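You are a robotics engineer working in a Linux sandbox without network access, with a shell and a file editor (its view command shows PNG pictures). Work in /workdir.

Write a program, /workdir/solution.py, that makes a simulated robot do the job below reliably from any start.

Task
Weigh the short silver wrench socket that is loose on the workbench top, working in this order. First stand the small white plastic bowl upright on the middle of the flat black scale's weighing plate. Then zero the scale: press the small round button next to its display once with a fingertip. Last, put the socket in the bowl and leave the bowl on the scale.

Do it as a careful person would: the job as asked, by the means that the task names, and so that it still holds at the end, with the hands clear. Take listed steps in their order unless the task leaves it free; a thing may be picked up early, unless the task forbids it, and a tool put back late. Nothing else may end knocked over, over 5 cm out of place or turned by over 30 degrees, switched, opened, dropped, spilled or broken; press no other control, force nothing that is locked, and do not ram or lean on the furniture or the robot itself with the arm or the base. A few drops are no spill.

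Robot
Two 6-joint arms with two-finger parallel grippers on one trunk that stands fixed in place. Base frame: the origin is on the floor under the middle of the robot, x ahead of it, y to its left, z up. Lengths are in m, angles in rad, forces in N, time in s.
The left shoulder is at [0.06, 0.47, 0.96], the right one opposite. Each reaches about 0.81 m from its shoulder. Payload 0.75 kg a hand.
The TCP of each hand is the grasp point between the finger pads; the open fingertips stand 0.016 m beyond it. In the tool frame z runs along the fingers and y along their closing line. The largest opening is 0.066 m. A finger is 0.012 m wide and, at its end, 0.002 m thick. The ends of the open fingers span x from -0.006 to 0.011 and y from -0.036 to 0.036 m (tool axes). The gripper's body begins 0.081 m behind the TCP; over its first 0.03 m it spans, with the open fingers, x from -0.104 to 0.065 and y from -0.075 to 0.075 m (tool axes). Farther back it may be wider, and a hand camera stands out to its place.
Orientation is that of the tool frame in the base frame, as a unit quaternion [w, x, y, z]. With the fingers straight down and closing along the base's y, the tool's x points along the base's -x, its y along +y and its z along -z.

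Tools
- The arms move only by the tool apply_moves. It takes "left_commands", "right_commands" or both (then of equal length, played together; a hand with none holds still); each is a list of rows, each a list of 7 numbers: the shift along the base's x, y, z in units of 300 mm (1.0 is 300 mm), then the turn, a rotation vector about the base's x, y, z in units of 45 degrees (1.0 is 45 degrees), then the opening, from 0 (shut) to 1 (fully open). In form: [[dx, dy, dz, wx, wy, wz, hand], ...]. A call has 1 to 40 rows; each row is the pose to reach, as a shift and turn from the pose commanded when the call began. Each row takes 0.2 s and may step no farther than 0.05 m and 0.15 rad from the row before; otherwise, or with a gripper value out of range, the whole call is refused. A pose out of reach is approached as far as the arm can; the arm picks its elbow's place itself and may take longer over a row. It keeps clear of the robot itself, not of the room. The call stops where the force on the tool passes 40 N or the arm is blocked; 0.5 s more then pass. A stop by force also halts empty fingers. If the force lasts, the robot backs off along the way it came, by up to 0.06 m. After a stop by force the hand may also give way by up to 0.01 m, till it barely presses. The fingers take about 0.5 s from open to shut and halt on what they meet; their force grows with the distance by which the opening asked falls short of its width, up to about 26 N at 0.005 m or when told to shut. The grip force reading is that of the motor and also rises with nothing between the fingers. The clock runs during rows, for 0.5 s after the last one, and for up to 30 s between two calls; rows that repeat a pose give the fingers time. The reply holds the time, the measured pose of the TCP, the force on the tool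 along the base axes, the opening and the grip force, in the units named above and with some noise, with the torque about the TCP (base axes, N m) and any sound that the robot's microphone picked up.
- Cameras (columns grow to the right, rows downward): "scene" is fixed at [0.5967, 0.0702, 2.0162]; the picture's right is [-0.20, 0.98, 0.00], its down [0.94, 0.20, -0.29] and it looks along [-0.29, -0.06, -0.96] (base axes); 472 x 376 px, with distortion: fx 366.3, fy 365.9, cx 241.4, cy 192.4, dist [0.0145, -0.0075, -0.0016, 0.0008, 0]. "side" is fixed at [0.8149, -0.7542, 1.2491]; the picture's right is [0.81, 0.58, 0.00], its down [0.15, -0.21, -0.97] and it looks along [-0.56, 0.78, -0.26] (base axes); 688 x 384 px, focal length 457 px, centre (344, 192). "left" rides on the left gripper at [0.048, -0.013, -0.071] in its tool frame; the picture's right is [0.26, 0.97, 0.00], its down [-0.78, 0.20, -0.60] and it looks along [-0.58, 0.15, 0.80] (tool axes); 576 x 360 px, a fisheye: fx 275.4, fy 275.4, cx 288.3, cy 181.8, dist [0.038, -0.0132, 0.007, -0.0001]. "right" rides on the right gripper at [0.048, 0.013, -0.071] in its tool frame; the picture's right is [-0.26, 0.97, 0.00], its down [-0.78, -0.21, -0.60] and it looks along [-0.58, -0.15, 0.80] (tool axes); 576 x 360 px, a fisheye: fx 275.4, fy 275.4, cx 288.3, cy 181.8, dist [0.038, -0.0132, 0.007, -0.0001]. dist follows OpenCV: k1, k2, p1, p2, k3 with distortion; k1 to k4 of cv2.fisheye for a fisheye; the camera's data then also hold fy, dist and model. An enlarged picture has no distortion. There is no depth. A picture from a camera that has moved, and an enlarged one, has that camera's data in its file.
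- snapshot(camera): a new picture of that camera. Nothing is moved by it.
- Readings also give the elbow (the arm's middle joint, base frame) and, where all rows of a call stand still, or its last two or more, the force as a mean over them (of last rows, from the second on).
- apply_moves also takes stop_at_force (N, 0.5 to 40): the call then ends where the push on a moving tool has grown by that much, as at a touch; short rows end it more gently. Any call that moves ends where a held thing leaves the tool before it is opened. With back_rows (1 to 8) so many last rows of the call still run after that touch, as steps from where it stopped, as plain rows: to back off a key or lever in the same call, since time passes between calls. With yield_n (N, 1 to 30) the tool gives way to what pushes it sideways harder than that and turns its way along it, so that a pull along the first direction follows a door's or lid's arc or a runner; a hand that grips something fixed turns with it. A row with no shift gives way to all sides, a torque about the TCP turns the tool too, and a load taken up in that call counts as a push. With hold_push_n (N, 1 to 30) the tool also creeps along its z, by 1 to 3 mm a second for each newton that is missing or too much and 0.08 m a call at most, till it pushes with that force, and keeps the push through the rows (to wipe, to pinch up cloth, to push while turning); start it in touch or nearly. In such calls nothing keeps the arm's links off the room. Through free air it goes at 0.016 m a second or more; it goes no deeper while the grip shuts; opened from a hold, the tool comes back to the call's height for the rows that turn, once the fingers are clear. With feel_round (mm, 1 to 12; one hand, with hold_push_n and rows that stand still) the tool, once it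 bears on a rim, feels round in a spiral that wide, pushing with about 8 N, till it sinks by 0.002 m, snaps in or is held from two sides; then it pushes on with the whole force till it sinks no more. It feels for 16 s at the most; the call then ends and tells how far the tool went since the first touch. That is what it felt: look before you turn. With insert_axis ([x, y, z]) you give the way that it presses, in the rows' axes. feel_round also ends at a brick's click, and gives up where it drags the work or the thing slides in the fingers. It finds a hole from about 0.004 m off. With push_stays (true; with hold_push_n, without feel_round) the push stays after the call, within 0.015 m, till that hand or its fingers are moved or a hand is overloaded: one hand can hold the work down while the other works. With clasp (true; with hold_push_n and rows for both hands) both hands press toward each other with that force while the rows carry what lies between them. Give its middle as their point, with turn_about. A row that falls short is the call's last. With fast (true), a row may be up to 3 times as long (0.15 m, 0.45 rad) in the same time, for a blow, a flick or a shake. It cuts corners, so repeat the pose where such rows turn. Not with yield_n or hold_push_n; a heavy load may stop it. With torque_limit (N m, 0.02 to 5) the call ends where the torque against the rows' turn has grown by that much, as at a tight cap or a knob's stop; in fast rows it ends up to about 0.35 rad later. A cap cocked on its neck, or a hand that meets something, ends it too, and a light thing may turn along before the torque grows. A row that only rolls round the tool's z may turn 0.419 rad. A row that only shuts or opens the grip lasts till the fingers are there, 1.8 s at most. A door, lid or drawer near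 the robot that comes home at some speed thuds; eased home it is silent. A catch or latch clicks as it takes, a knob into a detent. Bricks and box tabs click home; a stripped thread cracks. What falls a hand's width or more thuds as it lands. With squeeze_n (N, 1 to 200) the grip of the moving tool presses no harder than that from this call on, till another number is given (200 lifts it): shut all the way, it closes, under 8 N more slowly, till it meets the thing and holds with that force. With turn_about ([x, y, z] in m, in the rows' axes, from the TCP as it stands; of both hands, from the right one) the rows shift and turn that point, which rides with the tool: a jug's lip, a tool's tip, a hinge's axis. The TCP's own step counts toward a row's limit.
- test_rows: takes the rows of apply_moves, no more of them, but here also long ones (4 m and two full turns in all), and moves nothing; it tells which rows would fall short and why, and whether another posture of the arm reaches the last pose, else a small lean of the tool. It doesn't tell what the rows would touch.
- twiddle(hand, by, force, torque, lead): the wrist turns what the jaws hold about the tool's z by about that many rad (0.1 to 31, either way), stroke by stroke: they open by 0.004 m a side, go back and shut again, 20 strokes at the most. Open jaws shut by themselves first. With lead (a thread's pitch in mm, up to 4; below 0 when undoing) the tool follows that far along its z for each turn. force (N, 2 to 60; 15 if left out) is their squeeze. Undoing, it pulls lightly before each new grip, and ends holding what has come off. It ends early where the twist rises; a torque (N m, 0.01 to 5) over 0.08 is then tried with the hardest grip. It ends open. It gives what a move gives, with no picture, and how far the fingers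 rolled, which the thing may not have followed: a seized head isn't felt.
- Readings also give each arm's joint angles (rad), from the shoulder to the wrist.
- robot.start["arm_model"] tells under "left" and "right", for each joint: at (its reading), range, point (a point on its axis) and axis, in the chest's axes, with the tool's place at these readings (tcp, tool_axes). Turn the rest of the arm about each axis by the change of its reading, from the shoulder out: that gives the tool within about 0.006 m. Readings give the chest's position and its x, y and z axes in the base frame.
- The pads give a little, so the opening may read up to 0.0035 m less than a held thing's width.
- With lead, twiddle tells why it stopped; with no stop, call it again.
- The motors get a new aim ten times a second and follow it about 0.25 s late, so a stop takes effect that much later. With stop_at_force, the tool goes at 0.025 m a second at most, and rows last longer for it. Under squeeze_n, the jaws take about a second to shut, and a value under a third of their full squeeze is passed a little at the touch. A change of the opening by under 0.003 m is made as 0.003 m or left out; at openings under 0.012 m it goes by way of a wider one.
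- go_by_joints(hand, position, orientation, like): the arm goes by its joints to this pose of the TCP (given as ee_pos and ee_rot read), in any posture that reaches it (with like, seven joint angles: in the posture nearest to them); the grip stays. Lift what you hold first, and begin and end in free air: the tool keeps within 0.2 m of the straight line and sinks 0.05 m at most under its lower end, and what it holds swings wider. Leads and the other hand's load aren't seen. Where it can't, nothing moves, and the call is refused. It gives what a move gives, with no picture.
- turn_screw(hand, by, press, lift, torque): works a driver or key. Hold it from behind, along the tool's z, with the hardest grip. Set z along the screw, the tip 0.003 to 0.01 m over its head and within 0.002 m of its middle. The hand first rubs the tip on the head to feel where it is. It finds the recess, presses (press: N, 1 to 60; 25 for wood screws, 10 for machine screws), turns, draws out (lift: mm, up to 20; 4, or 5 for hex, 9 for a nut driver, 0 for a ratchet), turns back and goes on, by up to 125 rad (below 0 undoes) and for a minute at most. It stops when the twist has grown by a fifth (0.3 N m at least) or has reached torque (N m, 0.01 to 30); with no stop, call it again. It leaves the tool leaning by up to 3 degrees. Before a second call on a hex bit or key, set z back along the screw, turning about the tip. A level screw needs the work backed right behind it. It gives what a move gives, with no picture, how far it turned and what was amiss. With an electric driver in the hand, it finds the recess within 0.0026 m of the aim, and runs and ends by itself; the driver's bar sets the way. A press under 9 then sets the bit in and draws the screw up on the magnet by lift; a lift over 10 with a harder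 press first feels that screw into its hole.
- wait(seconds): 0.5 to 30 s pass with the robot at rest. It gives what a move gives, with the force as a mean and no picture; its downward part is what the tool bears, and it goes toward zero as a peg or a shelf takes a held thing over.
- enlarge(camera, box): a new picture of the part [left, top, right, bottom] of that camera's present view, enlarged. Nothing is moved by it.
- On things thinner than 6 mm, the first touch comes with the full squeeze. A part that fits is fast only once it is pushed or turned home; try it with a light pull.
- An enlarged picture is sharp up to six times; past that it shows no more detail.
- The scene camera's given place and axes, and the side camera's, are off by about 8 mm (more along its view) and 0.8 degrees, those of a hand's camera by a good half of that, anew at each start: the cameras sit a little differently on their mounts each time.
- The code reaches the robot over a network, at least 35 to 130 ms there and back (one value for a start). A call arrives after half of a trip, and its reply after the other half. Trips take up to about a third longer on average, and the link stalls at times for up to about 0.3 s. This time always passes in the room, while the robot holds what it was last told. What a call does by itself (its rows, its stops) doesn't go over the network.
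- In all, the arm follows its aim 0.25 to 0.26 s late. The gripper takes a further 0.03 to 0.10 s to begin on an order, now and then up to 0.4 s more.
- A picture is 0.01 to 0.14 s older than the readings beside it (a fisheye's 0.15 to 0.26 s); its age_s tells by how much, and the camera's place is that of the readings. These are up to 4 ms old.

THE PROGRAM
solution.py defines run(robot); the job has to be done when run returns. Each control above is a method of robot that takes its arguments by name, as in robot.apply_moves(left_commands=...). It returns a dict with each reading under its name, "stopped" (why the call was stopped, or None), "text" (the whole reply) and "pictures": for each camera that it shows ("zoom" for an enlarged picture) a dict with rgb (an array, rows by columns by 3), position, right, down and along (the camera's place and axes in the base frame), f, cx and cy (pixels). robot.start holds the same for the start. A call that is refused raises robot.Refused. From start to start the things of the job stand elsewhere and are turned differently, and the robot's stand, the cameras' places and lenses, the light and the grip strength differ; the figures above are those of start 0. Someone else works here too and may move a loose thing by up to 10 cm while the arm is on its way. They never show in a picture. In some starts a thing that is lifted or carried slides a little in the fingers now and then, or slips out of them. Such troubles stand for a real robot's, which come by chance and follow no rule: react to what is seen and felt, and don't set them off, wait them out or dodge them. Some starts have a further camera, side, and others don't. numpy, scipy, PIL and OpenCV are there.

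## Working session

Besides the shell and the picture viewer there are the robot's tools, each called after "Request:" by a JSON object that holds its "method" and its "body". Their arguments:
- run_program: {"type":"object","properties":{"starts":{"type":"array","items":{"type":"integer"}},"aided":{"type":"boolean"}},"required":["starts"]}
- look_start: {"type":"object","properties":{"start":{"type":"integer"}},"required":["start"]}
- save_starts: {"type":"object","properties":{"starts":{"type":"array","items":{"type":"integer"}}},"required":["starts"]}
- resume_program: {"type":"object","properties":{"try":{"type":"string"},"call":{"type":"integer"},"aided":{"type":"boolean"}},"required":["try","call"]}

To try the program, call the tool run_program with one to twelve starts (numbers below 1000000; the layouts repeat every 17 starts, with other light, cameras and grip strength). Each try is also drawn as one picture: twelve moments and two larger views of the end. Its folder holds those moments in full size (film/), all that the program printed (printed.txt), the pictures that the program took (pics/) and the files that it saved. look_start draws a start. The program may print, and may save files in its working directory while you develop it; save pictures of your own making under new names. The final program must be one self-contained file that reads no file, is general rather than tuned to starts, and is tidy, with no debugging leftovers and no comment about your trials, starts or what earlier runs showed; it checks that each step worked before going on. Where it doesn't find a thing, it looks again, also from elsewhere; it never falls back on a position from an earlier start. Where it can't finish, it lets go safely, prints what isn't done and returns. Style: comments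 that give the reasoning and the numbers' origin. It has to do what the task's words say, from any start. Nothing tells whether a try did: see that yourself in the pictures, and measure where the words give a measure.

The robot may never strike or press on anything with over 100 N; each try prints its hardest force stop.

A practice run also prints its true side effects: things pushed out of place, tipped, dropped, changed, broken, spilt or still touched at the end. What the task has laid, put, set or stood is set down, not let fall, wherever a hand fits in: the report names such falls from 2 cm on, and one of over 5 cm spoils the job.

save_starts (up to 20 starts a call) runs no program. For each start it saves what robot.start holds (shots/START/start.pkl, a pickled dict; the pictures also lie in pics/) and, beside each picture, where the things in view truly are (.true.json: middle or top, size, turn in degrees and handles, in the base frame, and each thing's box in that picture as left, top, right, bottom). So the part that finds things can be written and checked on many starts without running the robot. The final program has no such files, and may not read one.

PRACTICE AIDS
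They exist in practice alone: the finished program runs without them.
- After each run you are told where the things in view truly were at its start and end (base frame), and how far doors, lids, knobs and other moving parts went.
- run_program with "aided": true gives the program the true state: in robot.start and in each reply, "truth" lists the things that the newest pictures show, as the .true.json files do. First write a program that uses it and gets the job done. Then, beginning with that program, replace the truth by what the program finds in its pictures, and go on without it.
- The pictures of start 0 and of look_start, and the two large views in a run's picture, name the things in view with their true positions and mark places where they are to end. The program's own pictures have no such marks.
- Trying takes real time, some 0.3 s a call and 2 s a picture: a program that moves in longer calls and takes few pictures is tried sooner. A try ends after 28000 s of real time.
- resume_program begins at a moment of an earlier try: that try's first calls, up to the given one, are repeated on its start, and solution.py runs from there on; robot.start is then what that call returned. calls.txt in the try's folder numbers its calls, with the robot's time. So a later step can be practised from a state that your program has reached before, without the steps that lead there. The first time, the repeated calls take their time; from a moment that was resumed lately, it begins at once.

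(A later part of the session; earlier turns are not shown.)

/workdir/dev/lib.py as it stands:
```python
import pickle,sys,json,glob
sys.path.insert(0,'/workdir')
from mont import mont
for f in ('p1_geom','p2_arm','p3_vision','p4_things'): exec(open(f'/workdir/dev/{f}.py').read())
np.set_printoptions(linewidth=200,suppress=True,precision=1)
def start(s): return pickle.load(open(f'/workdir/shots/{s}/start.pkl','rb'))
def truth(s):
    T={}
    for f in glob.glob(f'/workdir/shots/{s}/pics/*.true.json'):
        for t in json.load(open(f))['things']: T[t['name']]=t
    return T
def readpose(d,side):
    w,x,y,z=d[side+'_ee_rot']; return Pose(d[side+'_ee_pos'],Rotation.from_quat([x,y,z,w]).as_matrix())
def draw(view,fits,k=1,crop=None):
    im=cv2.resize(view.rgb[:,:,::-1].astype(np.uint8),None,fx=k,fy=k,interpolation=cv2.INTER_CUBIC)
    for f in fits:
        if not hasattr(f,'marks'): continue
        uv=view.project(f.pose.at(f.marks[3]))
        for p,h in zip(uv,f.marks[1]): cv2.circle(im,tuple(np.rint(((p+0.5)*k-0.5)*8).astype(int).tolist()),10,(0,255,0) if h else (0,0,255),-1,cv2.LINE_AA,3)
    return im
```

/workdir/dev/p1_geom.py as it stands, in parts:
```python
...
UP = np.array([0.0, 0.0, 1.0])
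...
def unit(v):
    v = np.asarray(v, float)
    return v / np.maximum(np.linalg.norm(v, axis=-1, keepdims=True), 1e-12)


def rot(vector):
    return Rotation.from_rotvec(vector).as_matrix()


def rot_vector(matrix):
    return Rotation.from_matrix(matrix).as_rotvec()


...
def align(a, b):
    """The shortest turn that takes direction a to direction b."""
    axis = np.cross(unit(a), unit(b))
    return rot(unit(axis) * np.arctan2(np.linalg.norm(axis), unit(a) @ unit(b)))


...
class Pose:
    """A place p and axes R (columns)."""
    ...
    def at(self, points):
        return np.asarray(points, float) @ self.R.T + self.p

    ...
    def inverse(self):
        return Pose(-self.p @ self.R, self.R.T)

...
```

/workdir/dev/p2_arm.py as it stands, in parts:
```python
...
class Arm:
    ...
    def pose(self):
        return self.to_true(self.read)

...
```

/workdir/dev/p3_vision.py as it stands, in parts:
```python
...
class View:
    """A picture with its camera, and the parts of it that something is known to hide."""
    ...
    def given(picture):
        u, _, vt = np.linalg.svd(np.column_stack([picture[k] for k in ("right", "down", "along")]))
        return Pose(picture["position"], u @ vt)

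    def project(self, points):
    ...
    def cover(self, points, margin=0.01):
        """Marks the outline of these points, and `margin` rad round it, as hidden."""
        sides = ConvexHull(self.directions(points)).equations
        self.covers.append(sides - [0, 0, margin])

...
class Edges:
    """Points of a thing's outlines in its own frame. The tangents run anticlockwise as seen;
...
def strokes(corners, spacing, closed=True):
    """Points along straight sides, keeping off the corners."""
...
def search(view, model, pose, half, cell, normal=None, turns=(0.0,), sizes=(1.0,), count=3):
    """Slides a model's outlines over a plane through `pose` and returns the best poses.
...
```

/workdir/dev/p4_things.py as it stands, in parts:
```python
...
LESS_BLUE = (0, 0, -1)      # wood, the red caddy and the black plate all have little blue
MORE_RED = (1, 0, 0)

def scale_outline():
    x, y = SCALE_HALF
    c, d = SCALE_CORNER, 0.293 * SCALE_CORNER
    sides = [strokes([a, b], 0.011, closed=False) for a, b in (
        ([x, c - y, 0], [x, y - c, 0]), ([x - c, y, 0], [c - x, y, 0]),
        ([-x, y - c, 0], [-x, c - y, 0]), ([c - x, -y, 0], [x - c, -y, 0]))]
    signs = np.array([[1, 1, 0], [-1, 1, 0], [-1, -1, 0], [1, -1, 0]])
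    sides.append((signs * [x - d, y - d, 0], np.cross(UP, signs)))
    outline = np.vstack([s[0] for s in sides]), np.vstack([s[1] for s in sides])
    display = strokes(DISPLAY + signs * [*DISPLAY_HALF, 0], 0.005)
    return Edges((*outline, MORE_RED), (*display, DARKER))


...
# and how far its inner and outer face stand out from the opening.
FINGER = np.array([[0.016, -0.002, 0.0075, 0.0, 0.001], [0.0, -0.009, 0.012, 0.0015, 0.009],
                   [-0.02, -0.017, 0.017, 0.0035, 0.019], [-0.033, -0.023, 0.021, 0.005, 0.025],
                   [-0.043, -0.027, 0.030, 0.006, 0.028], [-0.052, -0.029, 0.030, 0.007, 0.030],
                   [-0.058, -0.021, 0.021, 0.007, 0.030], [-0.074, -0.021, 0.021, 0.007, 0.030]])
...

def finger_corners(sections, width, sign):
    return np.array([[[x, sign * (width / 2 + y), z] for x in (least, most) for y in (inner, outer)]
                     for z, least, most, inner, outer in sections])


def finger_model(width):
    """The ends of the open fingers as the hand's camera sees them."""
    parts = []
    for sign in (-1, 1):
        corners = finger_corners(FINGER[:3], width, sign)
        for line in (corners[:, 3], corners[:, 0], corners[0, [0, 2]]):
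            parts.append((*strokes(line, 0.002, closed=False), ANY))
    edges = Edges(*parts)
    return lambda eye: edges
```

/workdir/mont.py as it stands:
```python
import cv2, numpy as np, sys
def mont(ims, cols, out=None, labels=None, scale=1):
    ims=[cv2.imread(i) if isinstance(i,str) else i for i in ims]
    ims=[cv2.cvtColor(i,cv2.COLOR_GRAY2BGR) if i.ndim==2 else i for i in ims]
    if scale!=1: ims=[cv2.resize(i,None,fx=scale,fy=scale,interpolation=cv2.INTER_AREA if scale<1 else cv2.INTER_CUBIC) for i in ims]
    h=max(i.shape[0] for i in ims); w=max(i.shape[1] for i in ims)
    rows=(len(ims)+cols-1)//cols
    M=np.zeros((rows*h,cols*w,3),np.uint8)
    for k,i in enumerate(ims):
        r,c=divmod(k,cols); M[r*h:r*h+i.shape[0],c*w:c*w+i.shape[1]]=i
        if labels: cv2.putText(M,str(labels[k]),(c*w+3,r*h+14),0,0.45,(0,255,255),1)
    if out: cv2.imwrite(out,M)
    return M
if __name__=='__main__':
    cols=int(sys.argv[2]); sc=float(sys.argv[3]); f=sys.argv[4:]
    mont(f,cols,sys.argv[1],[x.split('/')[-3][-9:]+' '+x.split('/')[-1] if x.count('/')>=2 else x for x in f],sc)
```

View /workdir/m.png

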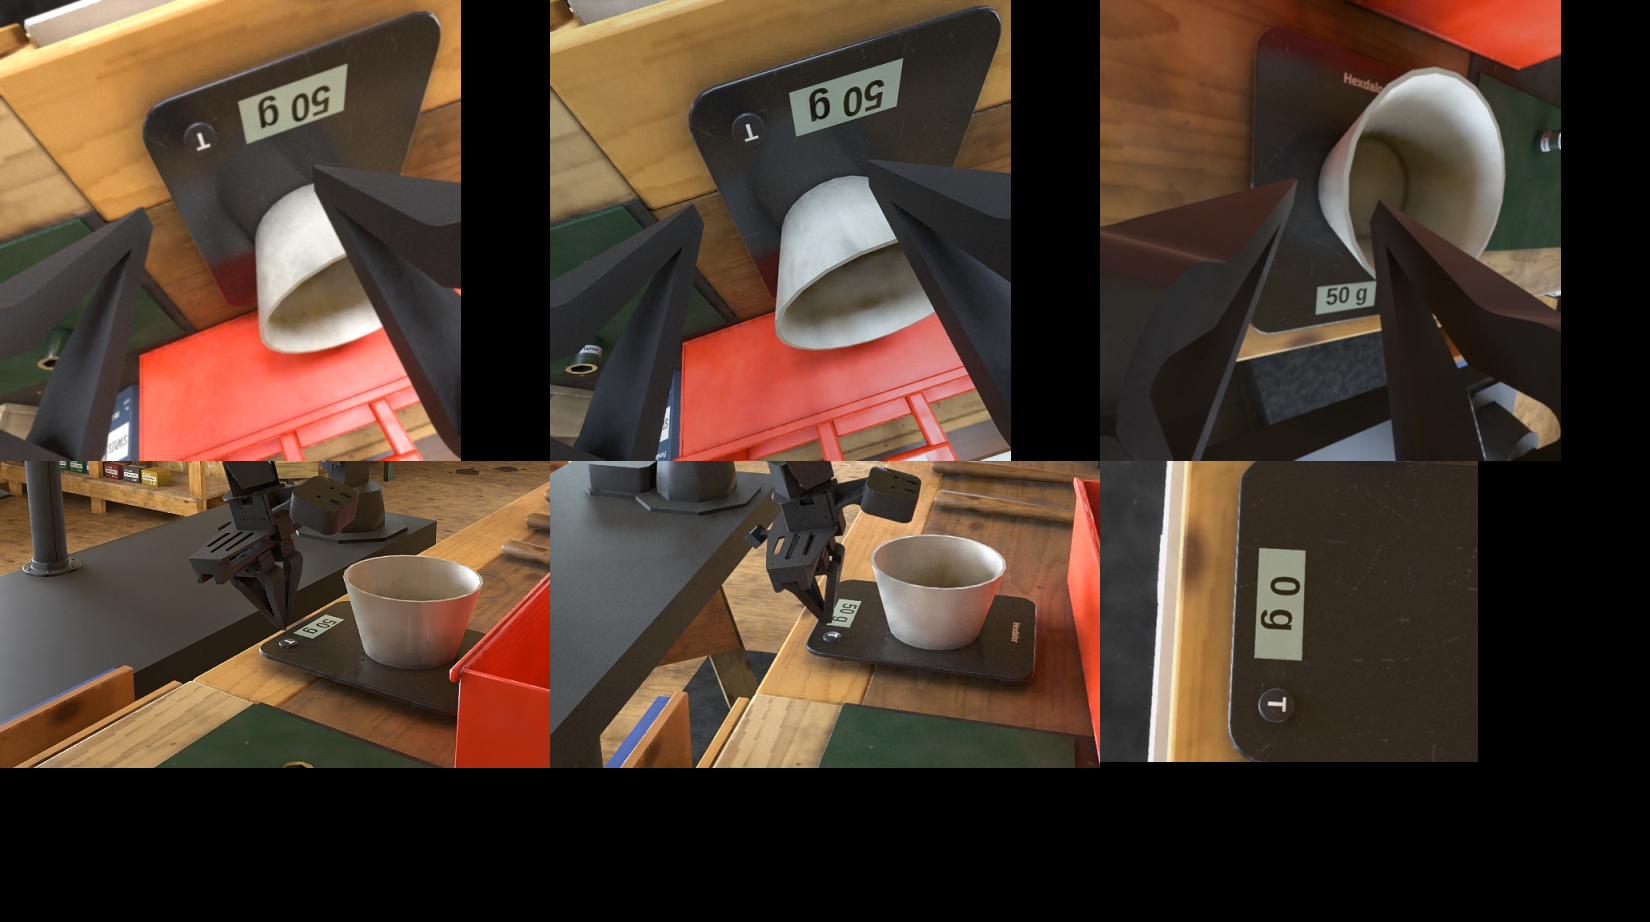

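```bash
cd /workdir/dev; cat > t_fing.py <<'E'
from lib import *
res=[];M={};ims=[]
for side in ('left','right'):
  for s in range(20):
    d=start(s); tool=readpose(d,side); P=d['pictures'][side]
    v=View(P,tool.inverse()@View.given(P)); m=finger_model(d[side+'_width'])
    c=search(v,m,Pose([0,0,0]),(0.012,0.012),0.0007,sizes=(0.92,0.96,1,1.04,1.08))
    f=max((Fit(v,m,p,0.002,0.0004,(0.005,0.008),Pose([0,0,0])) for p in c),key=lambda f:f.score)
    res.append(np.r_[f.pose.at(TIP)-TIP,rot_vector(f.pose.R),f.match])
    if s in (0,3,4): ims.append(draw(v,[f],2)[100:620,100:1052])
    for p,mi,pa in zip(f.marks[3],f.marks[2],f.marks[4]): M.setdefault((side,pa,round(p[2]*1e3),round(p[0]*1e3)),[]).append(mi)
res=np.array(res)
for r in (res[:20],res[20:]): print(r.mean(0)*[1e3,1e3,1e3,57,57,57,100], r.std(0)*[1e3,1e3,1e3,57,57,57,100])
for side in ('left','right'):
  for pa in range(6): print(side,pa,np.array([np.median(v) for k,v in M.items() if k[:2]==(side,pa)]))
mont(ims,2,'../m.png',None,0.85)
E
python t_fing.py
```

```text
[ 1.6 -0.4 -2.9 -0.1 -0.2  0.  61.8] [3.3 3.7 4.6 0.2 0.1 0.2 4.3]
[ 1.4  0.2 -1.2  0.1 -0.2 -0.  61.2] [2.8 3.5 5.  0.2 0.1 0.2 3.7]
left 0 [ 0.2 -0.5  0.   0.3 -0.3 -0.4 -0.7 -0.2 -0.1  0.5  0.6 -0.1  0.4 -0.  -0.4  0.1 -0.2 -0.9 -1.  -0.3]
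left 1 [-0.9 -0.8 -0.7 -0.6 -0.4 -0.3 -0.3 -0.2  0.1  0.2  0.1  0.1  0.1  0.3  0.4  0.3  0.4  0.6  0.6  0.5]
left 2 [0.5 0.3 0.1 0.4 0.2]
left 3 [-0.7 -0.1  0.7  1.3  0.4 -1.4 -0.9 -1.1 -1.4 -0.8 -0.6 -0.4 -0.2  0.2  0.5  0.4  0.6  0.9  1.2  1.5]
left 4 [ 1.6  1.7  1.5  1.4  1.   0.8  0.7  0.6  0.4  0.  -0.1 -0.2 -0.3 -0.4 -0.6 -0.8 -0.8 -1.  -1.1 -1.3]
left 5 [-0.3 -0.3 -0.5 -0.2  0.1]
right 0 [ 0.9  0.  -0.4 -0.5 -0.4 -0.7  0.4  0.9  0.6  0.9  0.4  0.6  0.5  0.2 -0.4 -0.4 -0.6 -0.6 -0.6  0.1]
right 1 [-1.2 -1.1 -1.1 -0.9 -0.9 -0.5 -0.4 -0.2 -0.   0.2  0.2  0.4  0.4  0.6  0.4  0.6  0.7  0.9  0.8  1.2]
right 2 [ 0.1  0.2 -0.4 -0.2  0.1]
right 3 [ 0.2  1.4  0.1 -0.1  1.  -0.1 -1.9 -0.6 -1.5 -0.8 -0.5 -0.1 -0.1  0.3  0.6  1.4  0.9  1.1 -0.4 -0.3]
right 4 [ 0.8  0.6  0.6  0.6  0.5  0.4  0.3  0.2 -0.  -0.1 -0.2 -0.1 -0.2 -0.3 -0.4 -0.4 -0.4 -0.6 -0.6 -0.8]
right 5 [-2.3 -0.8 -0.8 -0.3 -0.1]
```

View /workdir/m.png

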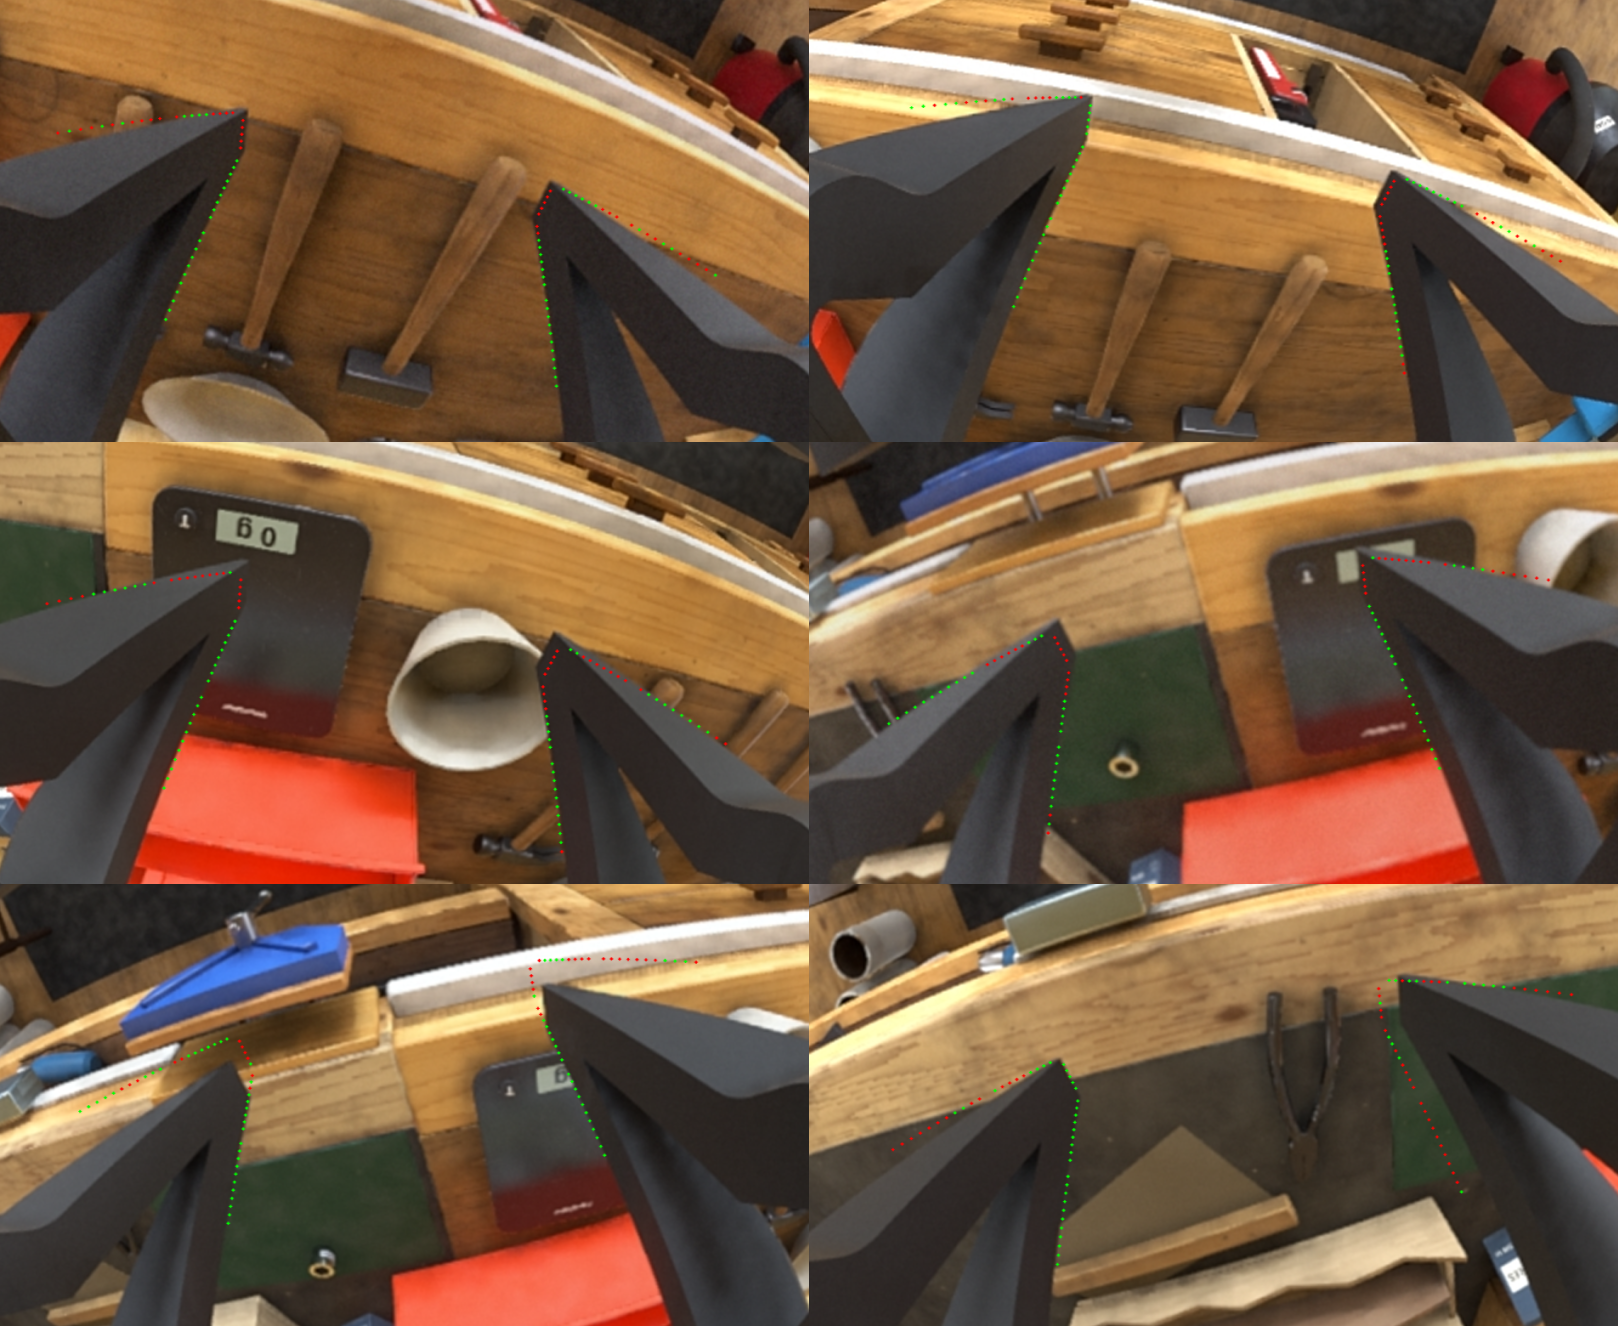

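```bash
cd /workdir/dev; cat > t_fing2.py <<'E'
from lib import *
from scipy.optimize import least_squares
np.set_printoptions(precision=2)
# params (mm): xa, ya(outer at tip), xb, yb ; at z=-20: outer x,y ; inner x,y
def lines(q,w,sign):
    xa,ya,xb,yb,xo,yo,xi,yi=q/1e3
    A=np.array([xa,sign*(w/2+ya),0.016]); A0=np.array([xa,sign*(w/2+yb),0.016]); B=np.array([xb,sign*(w/2+yb),0.016])
    return [(A,np.array([xo,sign*(w/2+yo),-0.02])),(B,np.array([xi,sign*(w/2+yi),-0.02])),(A0,B)]
def model(q,w):
    e=Edges(*[(*strokes(l,0.0018 if k<2 else 0.0012,closed=False),ANY) for sign in (-1,1) for k,l in enumerate(lines(q,w,sign))]); return lambda eye:e
V=[]
for side in ('left','right'):
  for s in range(20):
    d=start(s); P=d['pictures'][side]; V.append((View(P,readpose(d,side).inverse()@View.given(P)),d[side+'_width']))
q=np.array([8,1,-2,0,17,14,-17,3.5])
for it in range(4):
    F=[]
    for v,w in V:
        m=model(q,w); c=search(v,m,Pose([0,0,0]),(0.012,0.012),0.0007,sizes=(0.88,0.92,0.96,1,1.04,1.08,1.12),count=4)
        F.append(max((Fit(v,m,p,0.002,0.0006 if it<2 else 0.0004,(0.005,0.008),Pose([0,0,0])) for p in c),key=lambda f:f.score))
    print(np.array([f.match for f in F]))
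    use=[k for k,f in enumerate(F) if f.match>=np.percentile([f.match for f in F],25)]
    def res(x):
        out=[(x[:8]-[8,1,-2,0,17,14,-17,3.5])/[5,1,5,1,3,5,5,3]]
        for n,k in enumerate(use):
            v,w=V[k]; f=F[k]; y=x[8+6*n:14+6*n]; pose=Pose(y[:3]/1e3,rot(y[3:]/1e3)); tg,_,_,_,part=f.marks
            r=np.zeros(len(tg))
            for j,(a,b) in enumerate(lines(x[:8],w,-1)+lines(x[:8],w,1)):
                uv=v.project(pose.at(np.linspace(a,b,12))); t=tg[part==j]
                i=np.linalg.norm(t[:,None]-(uv[:-1]+uv[1:])[None]/2,axis=2).argmin(1); dd=unit(uv[i+1]-uv[i]); e=t-uv[i]
                r[part==j]=e[:,0]*dd[:,1]-e[:,1]*dd[:,0]
            out+=[r,y/[4,4,4,6,6,6]*0.7]
        return np.concatenate(out)
    x0=np.r_[q,np.concatenate([np.r_[F[k].pose.p*1e3,rot_vector(F[k].pose.R)*1e3] for k in use])]
    r=least_squares(res,x0,loss='cauchy',f_scale=0.7,max_nfev=12); q=r.x[:8]; y=r.x[8:].reshape(-1,6); print(q,y.mean(0),y.std(0),np.median(np.abs(r.fun)))
mont([draw(V[k][0],[F[k]],2)[100:620,100:1052] for k in (0,4,20,23,24,27)],2,'../m.png',None,0.7)
E
time python t_fing2.py
```

```text
[0.9  0.85 0.83 0.87 0.87 0.85 0.77 0.9  0.88 0.78 0.83 0.84 0.88 0.86 0.71 0.77 0.89 0.89 0.91 0.79 0.87 0.86 0.89 0.88 0.87 0.89 0.85 0.89 0.92 0.8  0.88 0.86 0.92 0.88 0.81 0.85 0.9  0.81 0.84
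 0.88]
[  7.97   2.9   -1.58  -0.11  15.74  17.24 -14.31   3.34] [-0.14 -0.02 -0.83 -0.14  0.17  0.36] [3.26 3.21 4.67 3.94 4.45 6.09] 0.1095092827040031
[0.99 0.96 0.99 0.98 0.95 0.93 0.94 1.   0.94 0.96 0.95 0.97 1.   0.96 0.94 0.92 0.99 0.99 0.96 0.91 0.96 0.95 0.99 0.97 0.95 0.99 0.93 1.   1.   0.91 0.96 0.99 0.97 0.99 0.9  0.92 0.97 0.96 0.89
 0.93]
[  8.43   3.01  -1.13  -0.11  16.23  17.18 -13.71   3.3 ] [ 0.13 -0.27 -0.81 -0.32  0.34 -0.7 ] [3.64 3.45 5.28 4.1  4.35 4.83] 0.10038612679738668
[0.99 0.95 0.97 0.96 0.97 0.92 0.94 1.   0.96 0.96 0.98 0.98 1.   0.96 0.79 0.93 0.98 0.99 0.98 0.9  0.96 0.96 0.99 0.98 0.95 1.   0.92 0.97 1.   0.9  0.95 0.98 0.97 0.98 0.89 0.93 0.97 0.95 0.91
 0.98]
[  8.3    3.04  -1.25  -0.1   16.07  17.33 -13.85   3.31] [ 0.11 -0.27 -0.76 -0.15  0.29 -0.61] [3.69 3.41 4.59 3.78 4.38 4.77] 0.09836736060580342
[0.99 0.96 0.97 0.97 0.97 0.92 0.93 1.   0.96 0.96 0.98 0.98 1.   0.97 0.78 0.93 0.98 0.99 0.98 0.91 0.97 0.97 0.99 0.98 0.95 1.   0.92 0.97 1.   0.9  0.96 0.98 0.97 0.98 0.89 0.93 0.97 0.95 0.9
 0.98]
[  8.31   3.04  -1.25  -0.11  16.06  17.35 -13.86   3.31] [ 0.11 -0.27 -0.77 -0.14  0.26 -0.6 ] [3.69 3.41 4.59 3.76 4.29 4.78] 0.09851068863103712
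real	1m5.465s
user	1m11.663s
sys	0m0.348s
```

View /workdir/m.png

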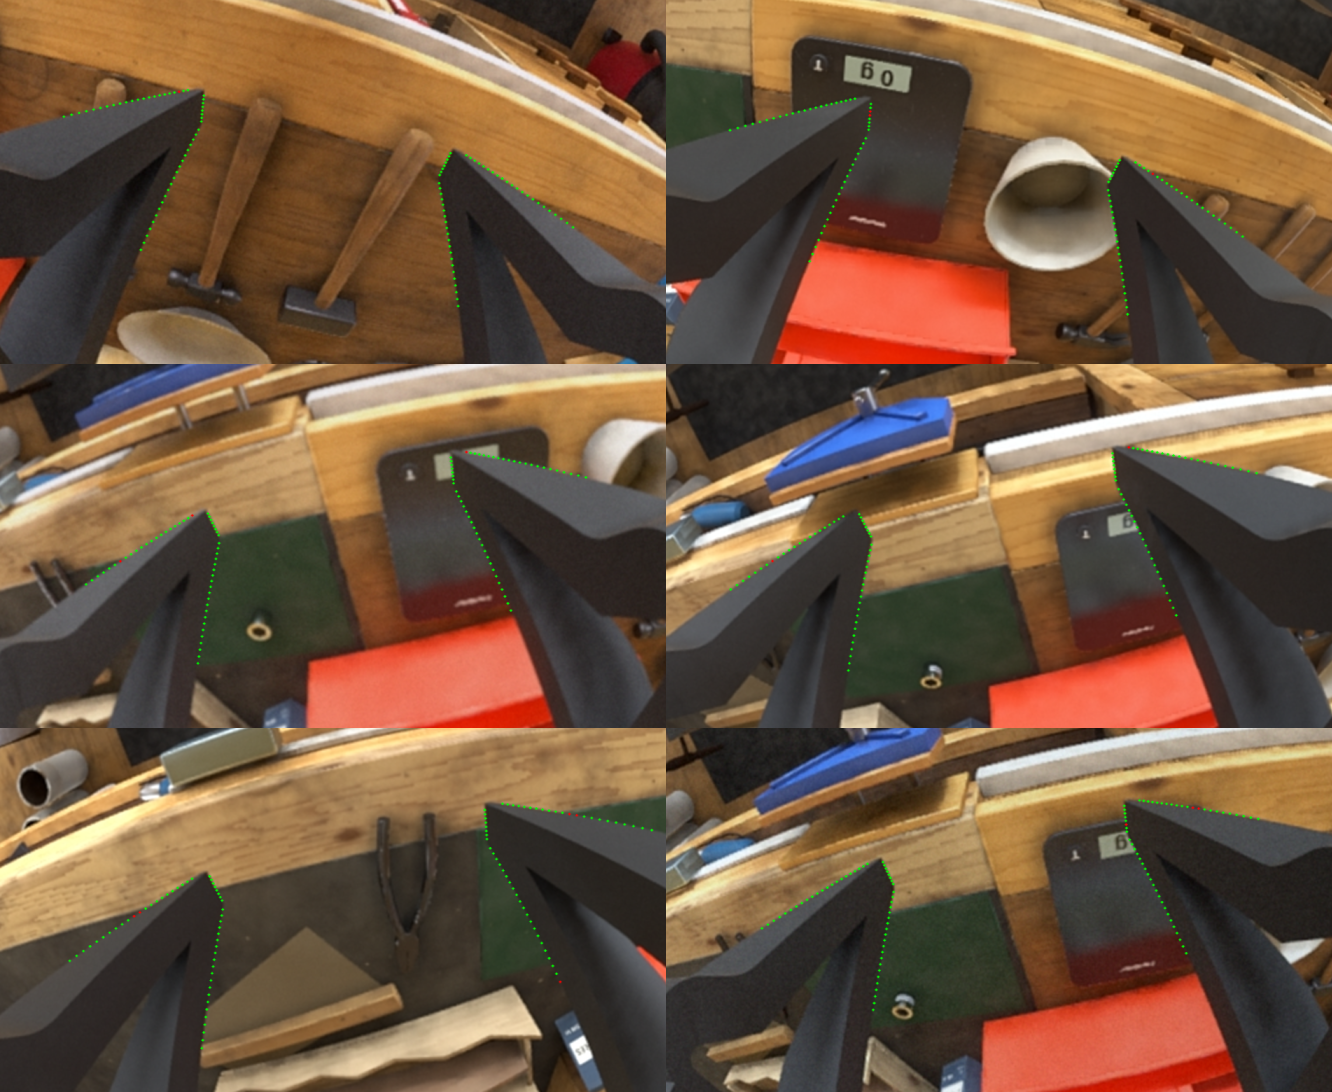

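```bash
cd /workdir/dev; python - <<'E'
s=open('p4_things.py').read()
a=s.index('FINGER = np.array('); b=s.index('def finger_corners')
s=s[:a]+'''FINGER = np.array([[0.016, -0.0012, 0.0083, 0.0, 0.003], [-0.02, -0.0139, 0.0161, 0.0033, 0.0173],
                   [-0.033, -0.023, 0.021, 0.005, 0.025], [-0.043, -0.027, 0.030, 0.006, 0.028],
                   [-0.052, -0.029, 0.030, 0.007, 0.030], [-0.058, -0.021, 0.021, 0.007, 0.030],
                   [-0.074, -0.021, 0.021, 0.007, 0.030]])
TIP = np.array([0.0035, 0.0, 0.016])    # the middle of the shut fingers' end


'''+s[b:]
s=s.replace("finger_corners(FINGER[:3], width, sign)","finger_corners(FINGER[:2], width, sign)").replace("strokes(line, 0.002, closed=False)","strokes(line, 0.0016, closed=False)")
s=s.replace("MORE_RED = (1, 0, 0)","WARMER = (1, 0, -0.7)        # wood beside the plate, but not the gleam on the plate's bevel").replace("MORE_RED","WARMER")
s=s.replace("outline = np.vstack([s[0] for s in sides]), np","outline = np.vstack([s[0] for s in sides]) - 0.002 * UP, np")
open('p4_things.py','w').write(s)
E
cat >> lib.py <<'E'
def calibrate(d,side):
    P=d['pictures'][side]; cam=readpose(d,side).inverse()@View.given(P); v=View(P,cam); m=finger_model(d[side+'_width'])
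    c=search(v,m,Pose([0,0,0]),(0.012,0.012),0.0007,sizes=(0.88,0.92,0.96,1,1.04,1.08,1.12),count=4)
    f=max((Fit(v,m,p,0.002,0.0004,(0.005,0.008),Pose([0,0,0])) for p in c),key=lambda f:f.score)
    return f.pose.inverse()@cam
def cover_fingers(v,tool,w):
    for sign in (-1,1):
        c=finger_corners(FINGER,w,sign)
        for k in range(len(c)-1): v.cover(tool.at(c[k:k+2].reshape(-1,3)),0.02)
E
cat > t_hand.py <<'E'
from lib import *
ims=[];lab=[]
for s in (0,5):
    L=pickle.load(open(f'../runs/007_start{s}/log.pkl','rb')); d0=start(s); mount={k:calibrate(d0,k) for k in ('left','right')}; T=truth(s); skew=np.eye(3)
    for n,d in enumerate(L):
        side='left' if n<8 else 'right'; tool=Pose(*d['read'])
        for t in d['truth']: T[t['name']]=t
        v=View(d['raw'],tool@mount[side]); cover_fingers(v,tool,d['width']); fits=[]
        todo=[]
        if n<8 or n>16: todo.append(('plastic bowl',bowl_model,0.038,0.002,0.0012))
        if 5<=n<=12: todo.append(('parts scale',scale_model,0.009,0.002,0.001))
        if n>12: todo.append(('socket',round_socket_model,0.014,0.0008,0.0006))
        for name,m,h,cell,tol in todo:
            p=Pose(np.array(T[name]['centre'])+[0,0,h])
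            if name=='parts scale': p=Pose(p.p)
            c=search(v,m,p,(0.025,0.025),cell,UP,sizes=(0.92,1,1.08),count=4,turns=(-0.06,0,0.06) if m is scale_model else (0,))
            f=max((Fit(v,m,q,6*tol,tol,(0.02,0.08)) for q in c),key=lambda f:f.score); fits.append(f)
            if hasattr(f,'marks'):
                sk=f.pose.R.T if m is scale_model else align(f.pose.R[:,2],UP)
                shift=p.p-(tool.p+sk@(f.pose.p-tool.p))
                print(s,d['tag'].ljust(9),name[-6:],'seen %.2f match %.2f'%(f.seen,f.match),'shift',shift*1e3,'skew',np.degrees(rot_vector(sk)),'err',f.error[:3]*1e3,np.degrees(f.error[3:]),'tilt',T[name]['tilt'])
        if s==5: ims.append(draw(v,fits)); lab.append(d['tag'])
mont(ims,4,'../m.png',lab,0.7)
E
time python t_hand.py
```

```text
0 bowl70    c bowl seen 0.71 match 1.00 shift [3.6 3.1 2.4] skew [-3.3  1.8  0. ] err [0.3 0.4 0.8] [0.8 0.7 4.6] tilt 0
0 bowl40    c bowl seen 0.58 match 1.00 shift [2.  3.2 3.4] skew [-3.2  1.9  0. ] err [0.4 0.5 1.2] [0.9 1.  4.6] tilt 0
0 bowl0     c bowl seen 0.49 match 1.00 shift [1.1 2.9 4.1] skew [-2.7  1.9  0. ] err [0.3 0.5 1.1] [1.4 1.1 4.6] tilt 0
0 bowlgrip  c bowl seen 0.44 match 0.97 shift [2.8 0.4 5.6] skew [1.1 3.5 0. ] err [0.6 0.9 2. ] [1.  1.8 4.6] tilt 5
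0 lifted    c bowl seen 0.43 match 0.97 shift [2.1 0.8 4.9] skew [0.8 3.3 0. ] err [1.2 1.8 2.6] [1.2 2.2 4.6] tilt 5
0 over      c bowl seen 0.43 match 0.97 shift [-2.4  3.5 13.3] skew [0.6 5.7 0. ] err [1.  1.6 2.7] [1.3 2.3 4.6] tilt 4
0 over       scale seen 0.55 match 0.65 shift [-4.  -1.4  4. ] skew [-3.   1.7  3.2] err [0.4 1.3 1.4] [1.3 1.2 0.7] tilt 0
0 down      c bowl seen 0.44 match 0.94 shift [-1.2  2.9 10.1] skew [-1.3  5.1  0. ] err [1.  1.6 2.6] [1.2 2.3 4.6] tilt 5
0 down       scale seen 0.55 match 0.65 shift [-3.6 -1.7  4.6] skew [-3.2  1.5  3.3] err [0.4 1.3 1.2] [1.1 1.  0.7] tilt 0
0 left      c bowl seen 0.58 match 1.00 shift [1.2 1.6 2.7] skew [-2.8  1.4  0. ] err [0.3 0.6 0.9] [1.  0.7 4.6] tilt 0
0 left       scale seen 0.67 match 0.68 shift [-3.8 -3.1  4.9] skew [-2.4  1.5  3.4] err [0.2 1.  1.4] [1.1 1.2 0.5] tilt 0
0 btn60open  scale seen 0.87 match 0.82 shift [-0.9  1.1 -0.4] skew [ 0.5  0.6 -0.3] err [0.3 0.3 0.7] [0.4 0.5 0.2] tilt 0
0 btn60      scale seen 0.62 match 0.98 shift [-0.9  1.1 -0.5] skew [ 0.5  0.6 -0.3] err [0.3 0.5 1. ] [0.5 0.8 0.3] tilt 0
0 btn20      scale seen 0.61 match 0.97 shift [ 0.1 -0.1 -0.5] skew [ 0.8  1.1 -0.4] err [0.4 0.6 1. ] [0.4 0.7 0.3] tilt 0
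0 pressed    scale seen 0.62 match 0.97 shift [-0.1 -0.8 -0.7] skew [ 0.7  1.2 -0.3] err [0.4 0.5 0.9] [0.4 0.6 0.3] tilt 0
0 after      scale seen 0.65 match 0.97 shift [-0.8  0.9 -0.6] skew [ 0.5  0.8 -0.2] err [0.3 0.5 1.1] [0.5 0.8 0.3] tilt 0
0 sock90    socket seen 1.00 match 0.83 shift [ 2.8  1.5 -5.5] skew [ 0.8 -0.2  0. ] err [1.  0.2 2. ] [2.5 2.5 4.6] tilt 0
0 sock40    socket seen 1.00 match 0.88 shift [ 2.9  0.1 -3.1] skew [1.2 0.  0. ] err [1.1 0.2 1.4] [1.8 1.8 4.6] tilt 0
0 sock0     socket seen 1.00 match 0.98 shift [ 2.2 -0.6 -1.1] skew [ 1.2 -0.1  0. ] err [1.1 0.2 0.9] [1.4 1.4 4.6] tilt 0
0 socklift  socket seen 0.81 match 1.00 shift [ 0.7  0.9 -0.2] skew [0.3 0.4 0. ] err [1.8 0.3 1.4] [1.7 1.8 4.6] tilt 1
0 hover     c bowl seen 0.54 match 0.92 shift [ 1.7  1.3 -0.9] skew [0.5 2.1 0. ] err [0.7 0.5 0.6] [1.  1.2 4.6] tilt 0
0 hover     socket seen 0.79 match 0.97 shift [ 0.6  1.5 -1.6] skew [0.3 1.1 0. ] err [1.8 1.  1.7] [1.8 2.  4.6] tilt 0
0 inside    c bowl seen 0.22 match 0.88 shift [-8.8 -4.3  0.3] skew [ 1.2 -1.6  0. ] err [0.7 1.4 0.6] [0.8 0.9 4.6] tilt 0
0 inside    socket seen 0.79 match 1.00 shift [ 1.   0.3 -1.7] skew [0.6 0.8 0. ] err [1.7 1.  1.6] [1.8 1.9 4.6] tilt 1
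0 out       c bowl seen 0.58 match 1.00 shift [-1.3  0.4 -1.9] skew [ 1.8 -1.1  0. ] err [0.7 0.5 0.6] [0.9 1.1 4.6] tilt 0
0 out       socket seen 1.00 match 0.86 shift [ 2.   2.5 -7.8] skew [ 1.3 -0.1  0. ] err [1.1 0.6 2. ] [2.2 2.2 4.6] tilt 0
5 bowl70    c bowl seen 0.64 match 0.97 shift [ 3.4 -3.7 -4.1] skew [-2.3 -2.3  0. ] err [0.4 1.1 0.9] [0.4 0.5 4.6] tilt 0
5 bowl40    c bowl seen 0.84 match 0.96 shift [-1.5 -7.2  1.8] skew [-0.9 -2.3  0. ] err [0.3 0.3 0.6] [0.5 0.6 4.6] tilt 0
5 bowl0     c bowl seen 0.79 match 0.83 shift [-2.9 -6.3 -1.2] skew [-2.9 -4.5  0. ] err [0.4 0.3 0.6] [0.5 0.7 4.6] tilt 0
5 bowlgrip  c bowl seen 0.54 match 0.82 shift [  0.9 -12.9   1.3] skew [ 2.4 -1.2  0. ] err [0.6 1.  1.4] [0.8 1.  4.6] tilt 7
5 lifted    c bowl seen 0.52 match 0.96 shift [ -0.4 -10.9   9. ] skew [ 5.2 -1.5  0. ] err [0.7 1.2 1.7] [1.1 1.2 4.6] tilt 6
5 over      c bowl seen 0.51 match 0.98 shift [  0.2 -17.4   4.2] skew [ 4.  -1.9  0. ] err [0.6 1.2 1.8] [1.1 1.2 4.6] tilt 7
5 over       scale seen 0.40 match 0.69 shift [-7.1 -8.5  5.3] skew [-0.2 -2.9  1.8] err [1.9 0.6 0.6] [1.6 1.8 0.6] tilt 0
5 down      c bowl seen 0.52 match 0.98 shift [ -3.5 -12.8  10.1] skew [ 5.  -1.4  0. ] err [0.6 1.1 1.7] [1.1 1.2 4.6] tilt 7
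5 down       scale seen 0.41 match 0.53 shift [-5.9 -8.7 16.2] skew [ 1.2 -5.5  1.1] err [1.6 0.9 0.7] [1.4 1.4 0.8] tilt 0
5 left      c bowl seen 0.77 match 0.93 shift [-3.6 -7.7 -3.3] skew [-3.8 -3.7  0. ] err [0.4 0.5 0.8] [0.5 0.6 4.6] tilt 0
5 left       scale seen 0.73 match 0.69 shift [-13.7  -3.9  13.8] skew [-1.8 -7.1  1.7] err [0.7 0.4 0.8] [1.1 0.8 0.4] tilt 0
5 btn60open  scale seen 0.85 match 0.81 shift [0.1 4.3 0.1] skew [-1.4 -1.9  1.9] err [0.3 0.3 0.7] [0.4 0.5 0.2] tilt 0
5 btn60      scale seen 0.59 match 0.97 shift [0.5 4.1 0. ] skew [-1.3 -1.7  2. ] err [0.3 0.5 1.1] [0.5 0.9 0.3] tilt 0
5 btn20      scale seen 0.59 match 0.97 shift [0.8 3.9 0.2] skew [-1.1 -1.2  2.3] err [0.4 0.6 1.1] [0.4 0.8 0.3] tilt 0
5 pressed    scale seen 0.58 match 0.96 shift [0.4 3.8 0.1] skew [-1.  -0.7  2.4] err [0.4 0.5 1. ] [0.4 0.7 0.3] tilt 0
5 after      scale seen 0.60 match 0.97 shift [0.4 4.1 0.1] skew [-1.4 -1.8  1.9] err [0.3 0.5 1.1] [0.5 0.9 0.3] tilt 0
5 sock90    socket seen 1.00 match 1.00 shift [ 3.2  1.8 -3.1] skew [-1.4 -1.1  0. ] err [1.1 0.2 1.9] [2.2 2.2 4.6] tilt 0
5 sock40    socket seen 1.00 match 1.00 shift [ 3.2  3.  -1.6] skew [-1.7 -1.1  0. ] err [1.3 0.2 1.3] [1.6 1.5 4.6] tilt 0
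5 sock0     socket seen 1.00 match 1.00 shift [ 2.5  2.8 -0.5] skew [-1.8 -1.2  0. ] err [1.2 0.2 0.8] [1.3 1.3 4.6] tilt 0
5 socklift  socket seen 0.71 match 0.93 shift [0.5 1.9 1.4] skew [-0.1  0.3  0. ] err [2.6 0.3 1.8] [1.7 2.1 4.6] tilt 2
5 hover     c bowl seen 0.48 match 1.00 shift [ 0.7  4.4 -0.5] skew [-0.7 -2.3  0. ] err [0.4 0.3 0.5] [0.7 0.7 4.6] tilt 0
5 hover     socket seen 0.69 match 0.86 shift [-0.2  2.8  0.4] skew [ 0.1 -0.1  0. ] err [2.6 1.8 2.2] [2.1 2.3 4.6] tilt 2
5 inside    c bowl seen 0.40 match 0.64 shift [-12.7  -8.4   1.2] skew [ 2.1 -1.3  0. ] err [0.7 0.6 0.7] [1.  0.7 4.6] tilt 0
5 inside    socket seen 0.67 match 1.00 shift [0.4 3.2 0.3] skew [0.3 0.2 0. ] err [2.7 1.9 2.2] [1.9 2.2 4.6] tilt 2
5 out       c bowl seen 0.60 match 1.00 shift [-0.2  3.9 -0.5] skew [-0.5 -2.9  0. ] err [0.5 0.4 0.5] [0.7 0.8 4.6] tilt 0
5 out       socket seen 1.00 match 0.98 shift [ 2.5  6.1 -3.9] skew [-0.9 -1.7  0. ] err [1.2 0.8 2. ] [1.9 1.9 4.6] tilt 0
real	0m3.491s
user	0m3.552s
sys	0m0.111s
```

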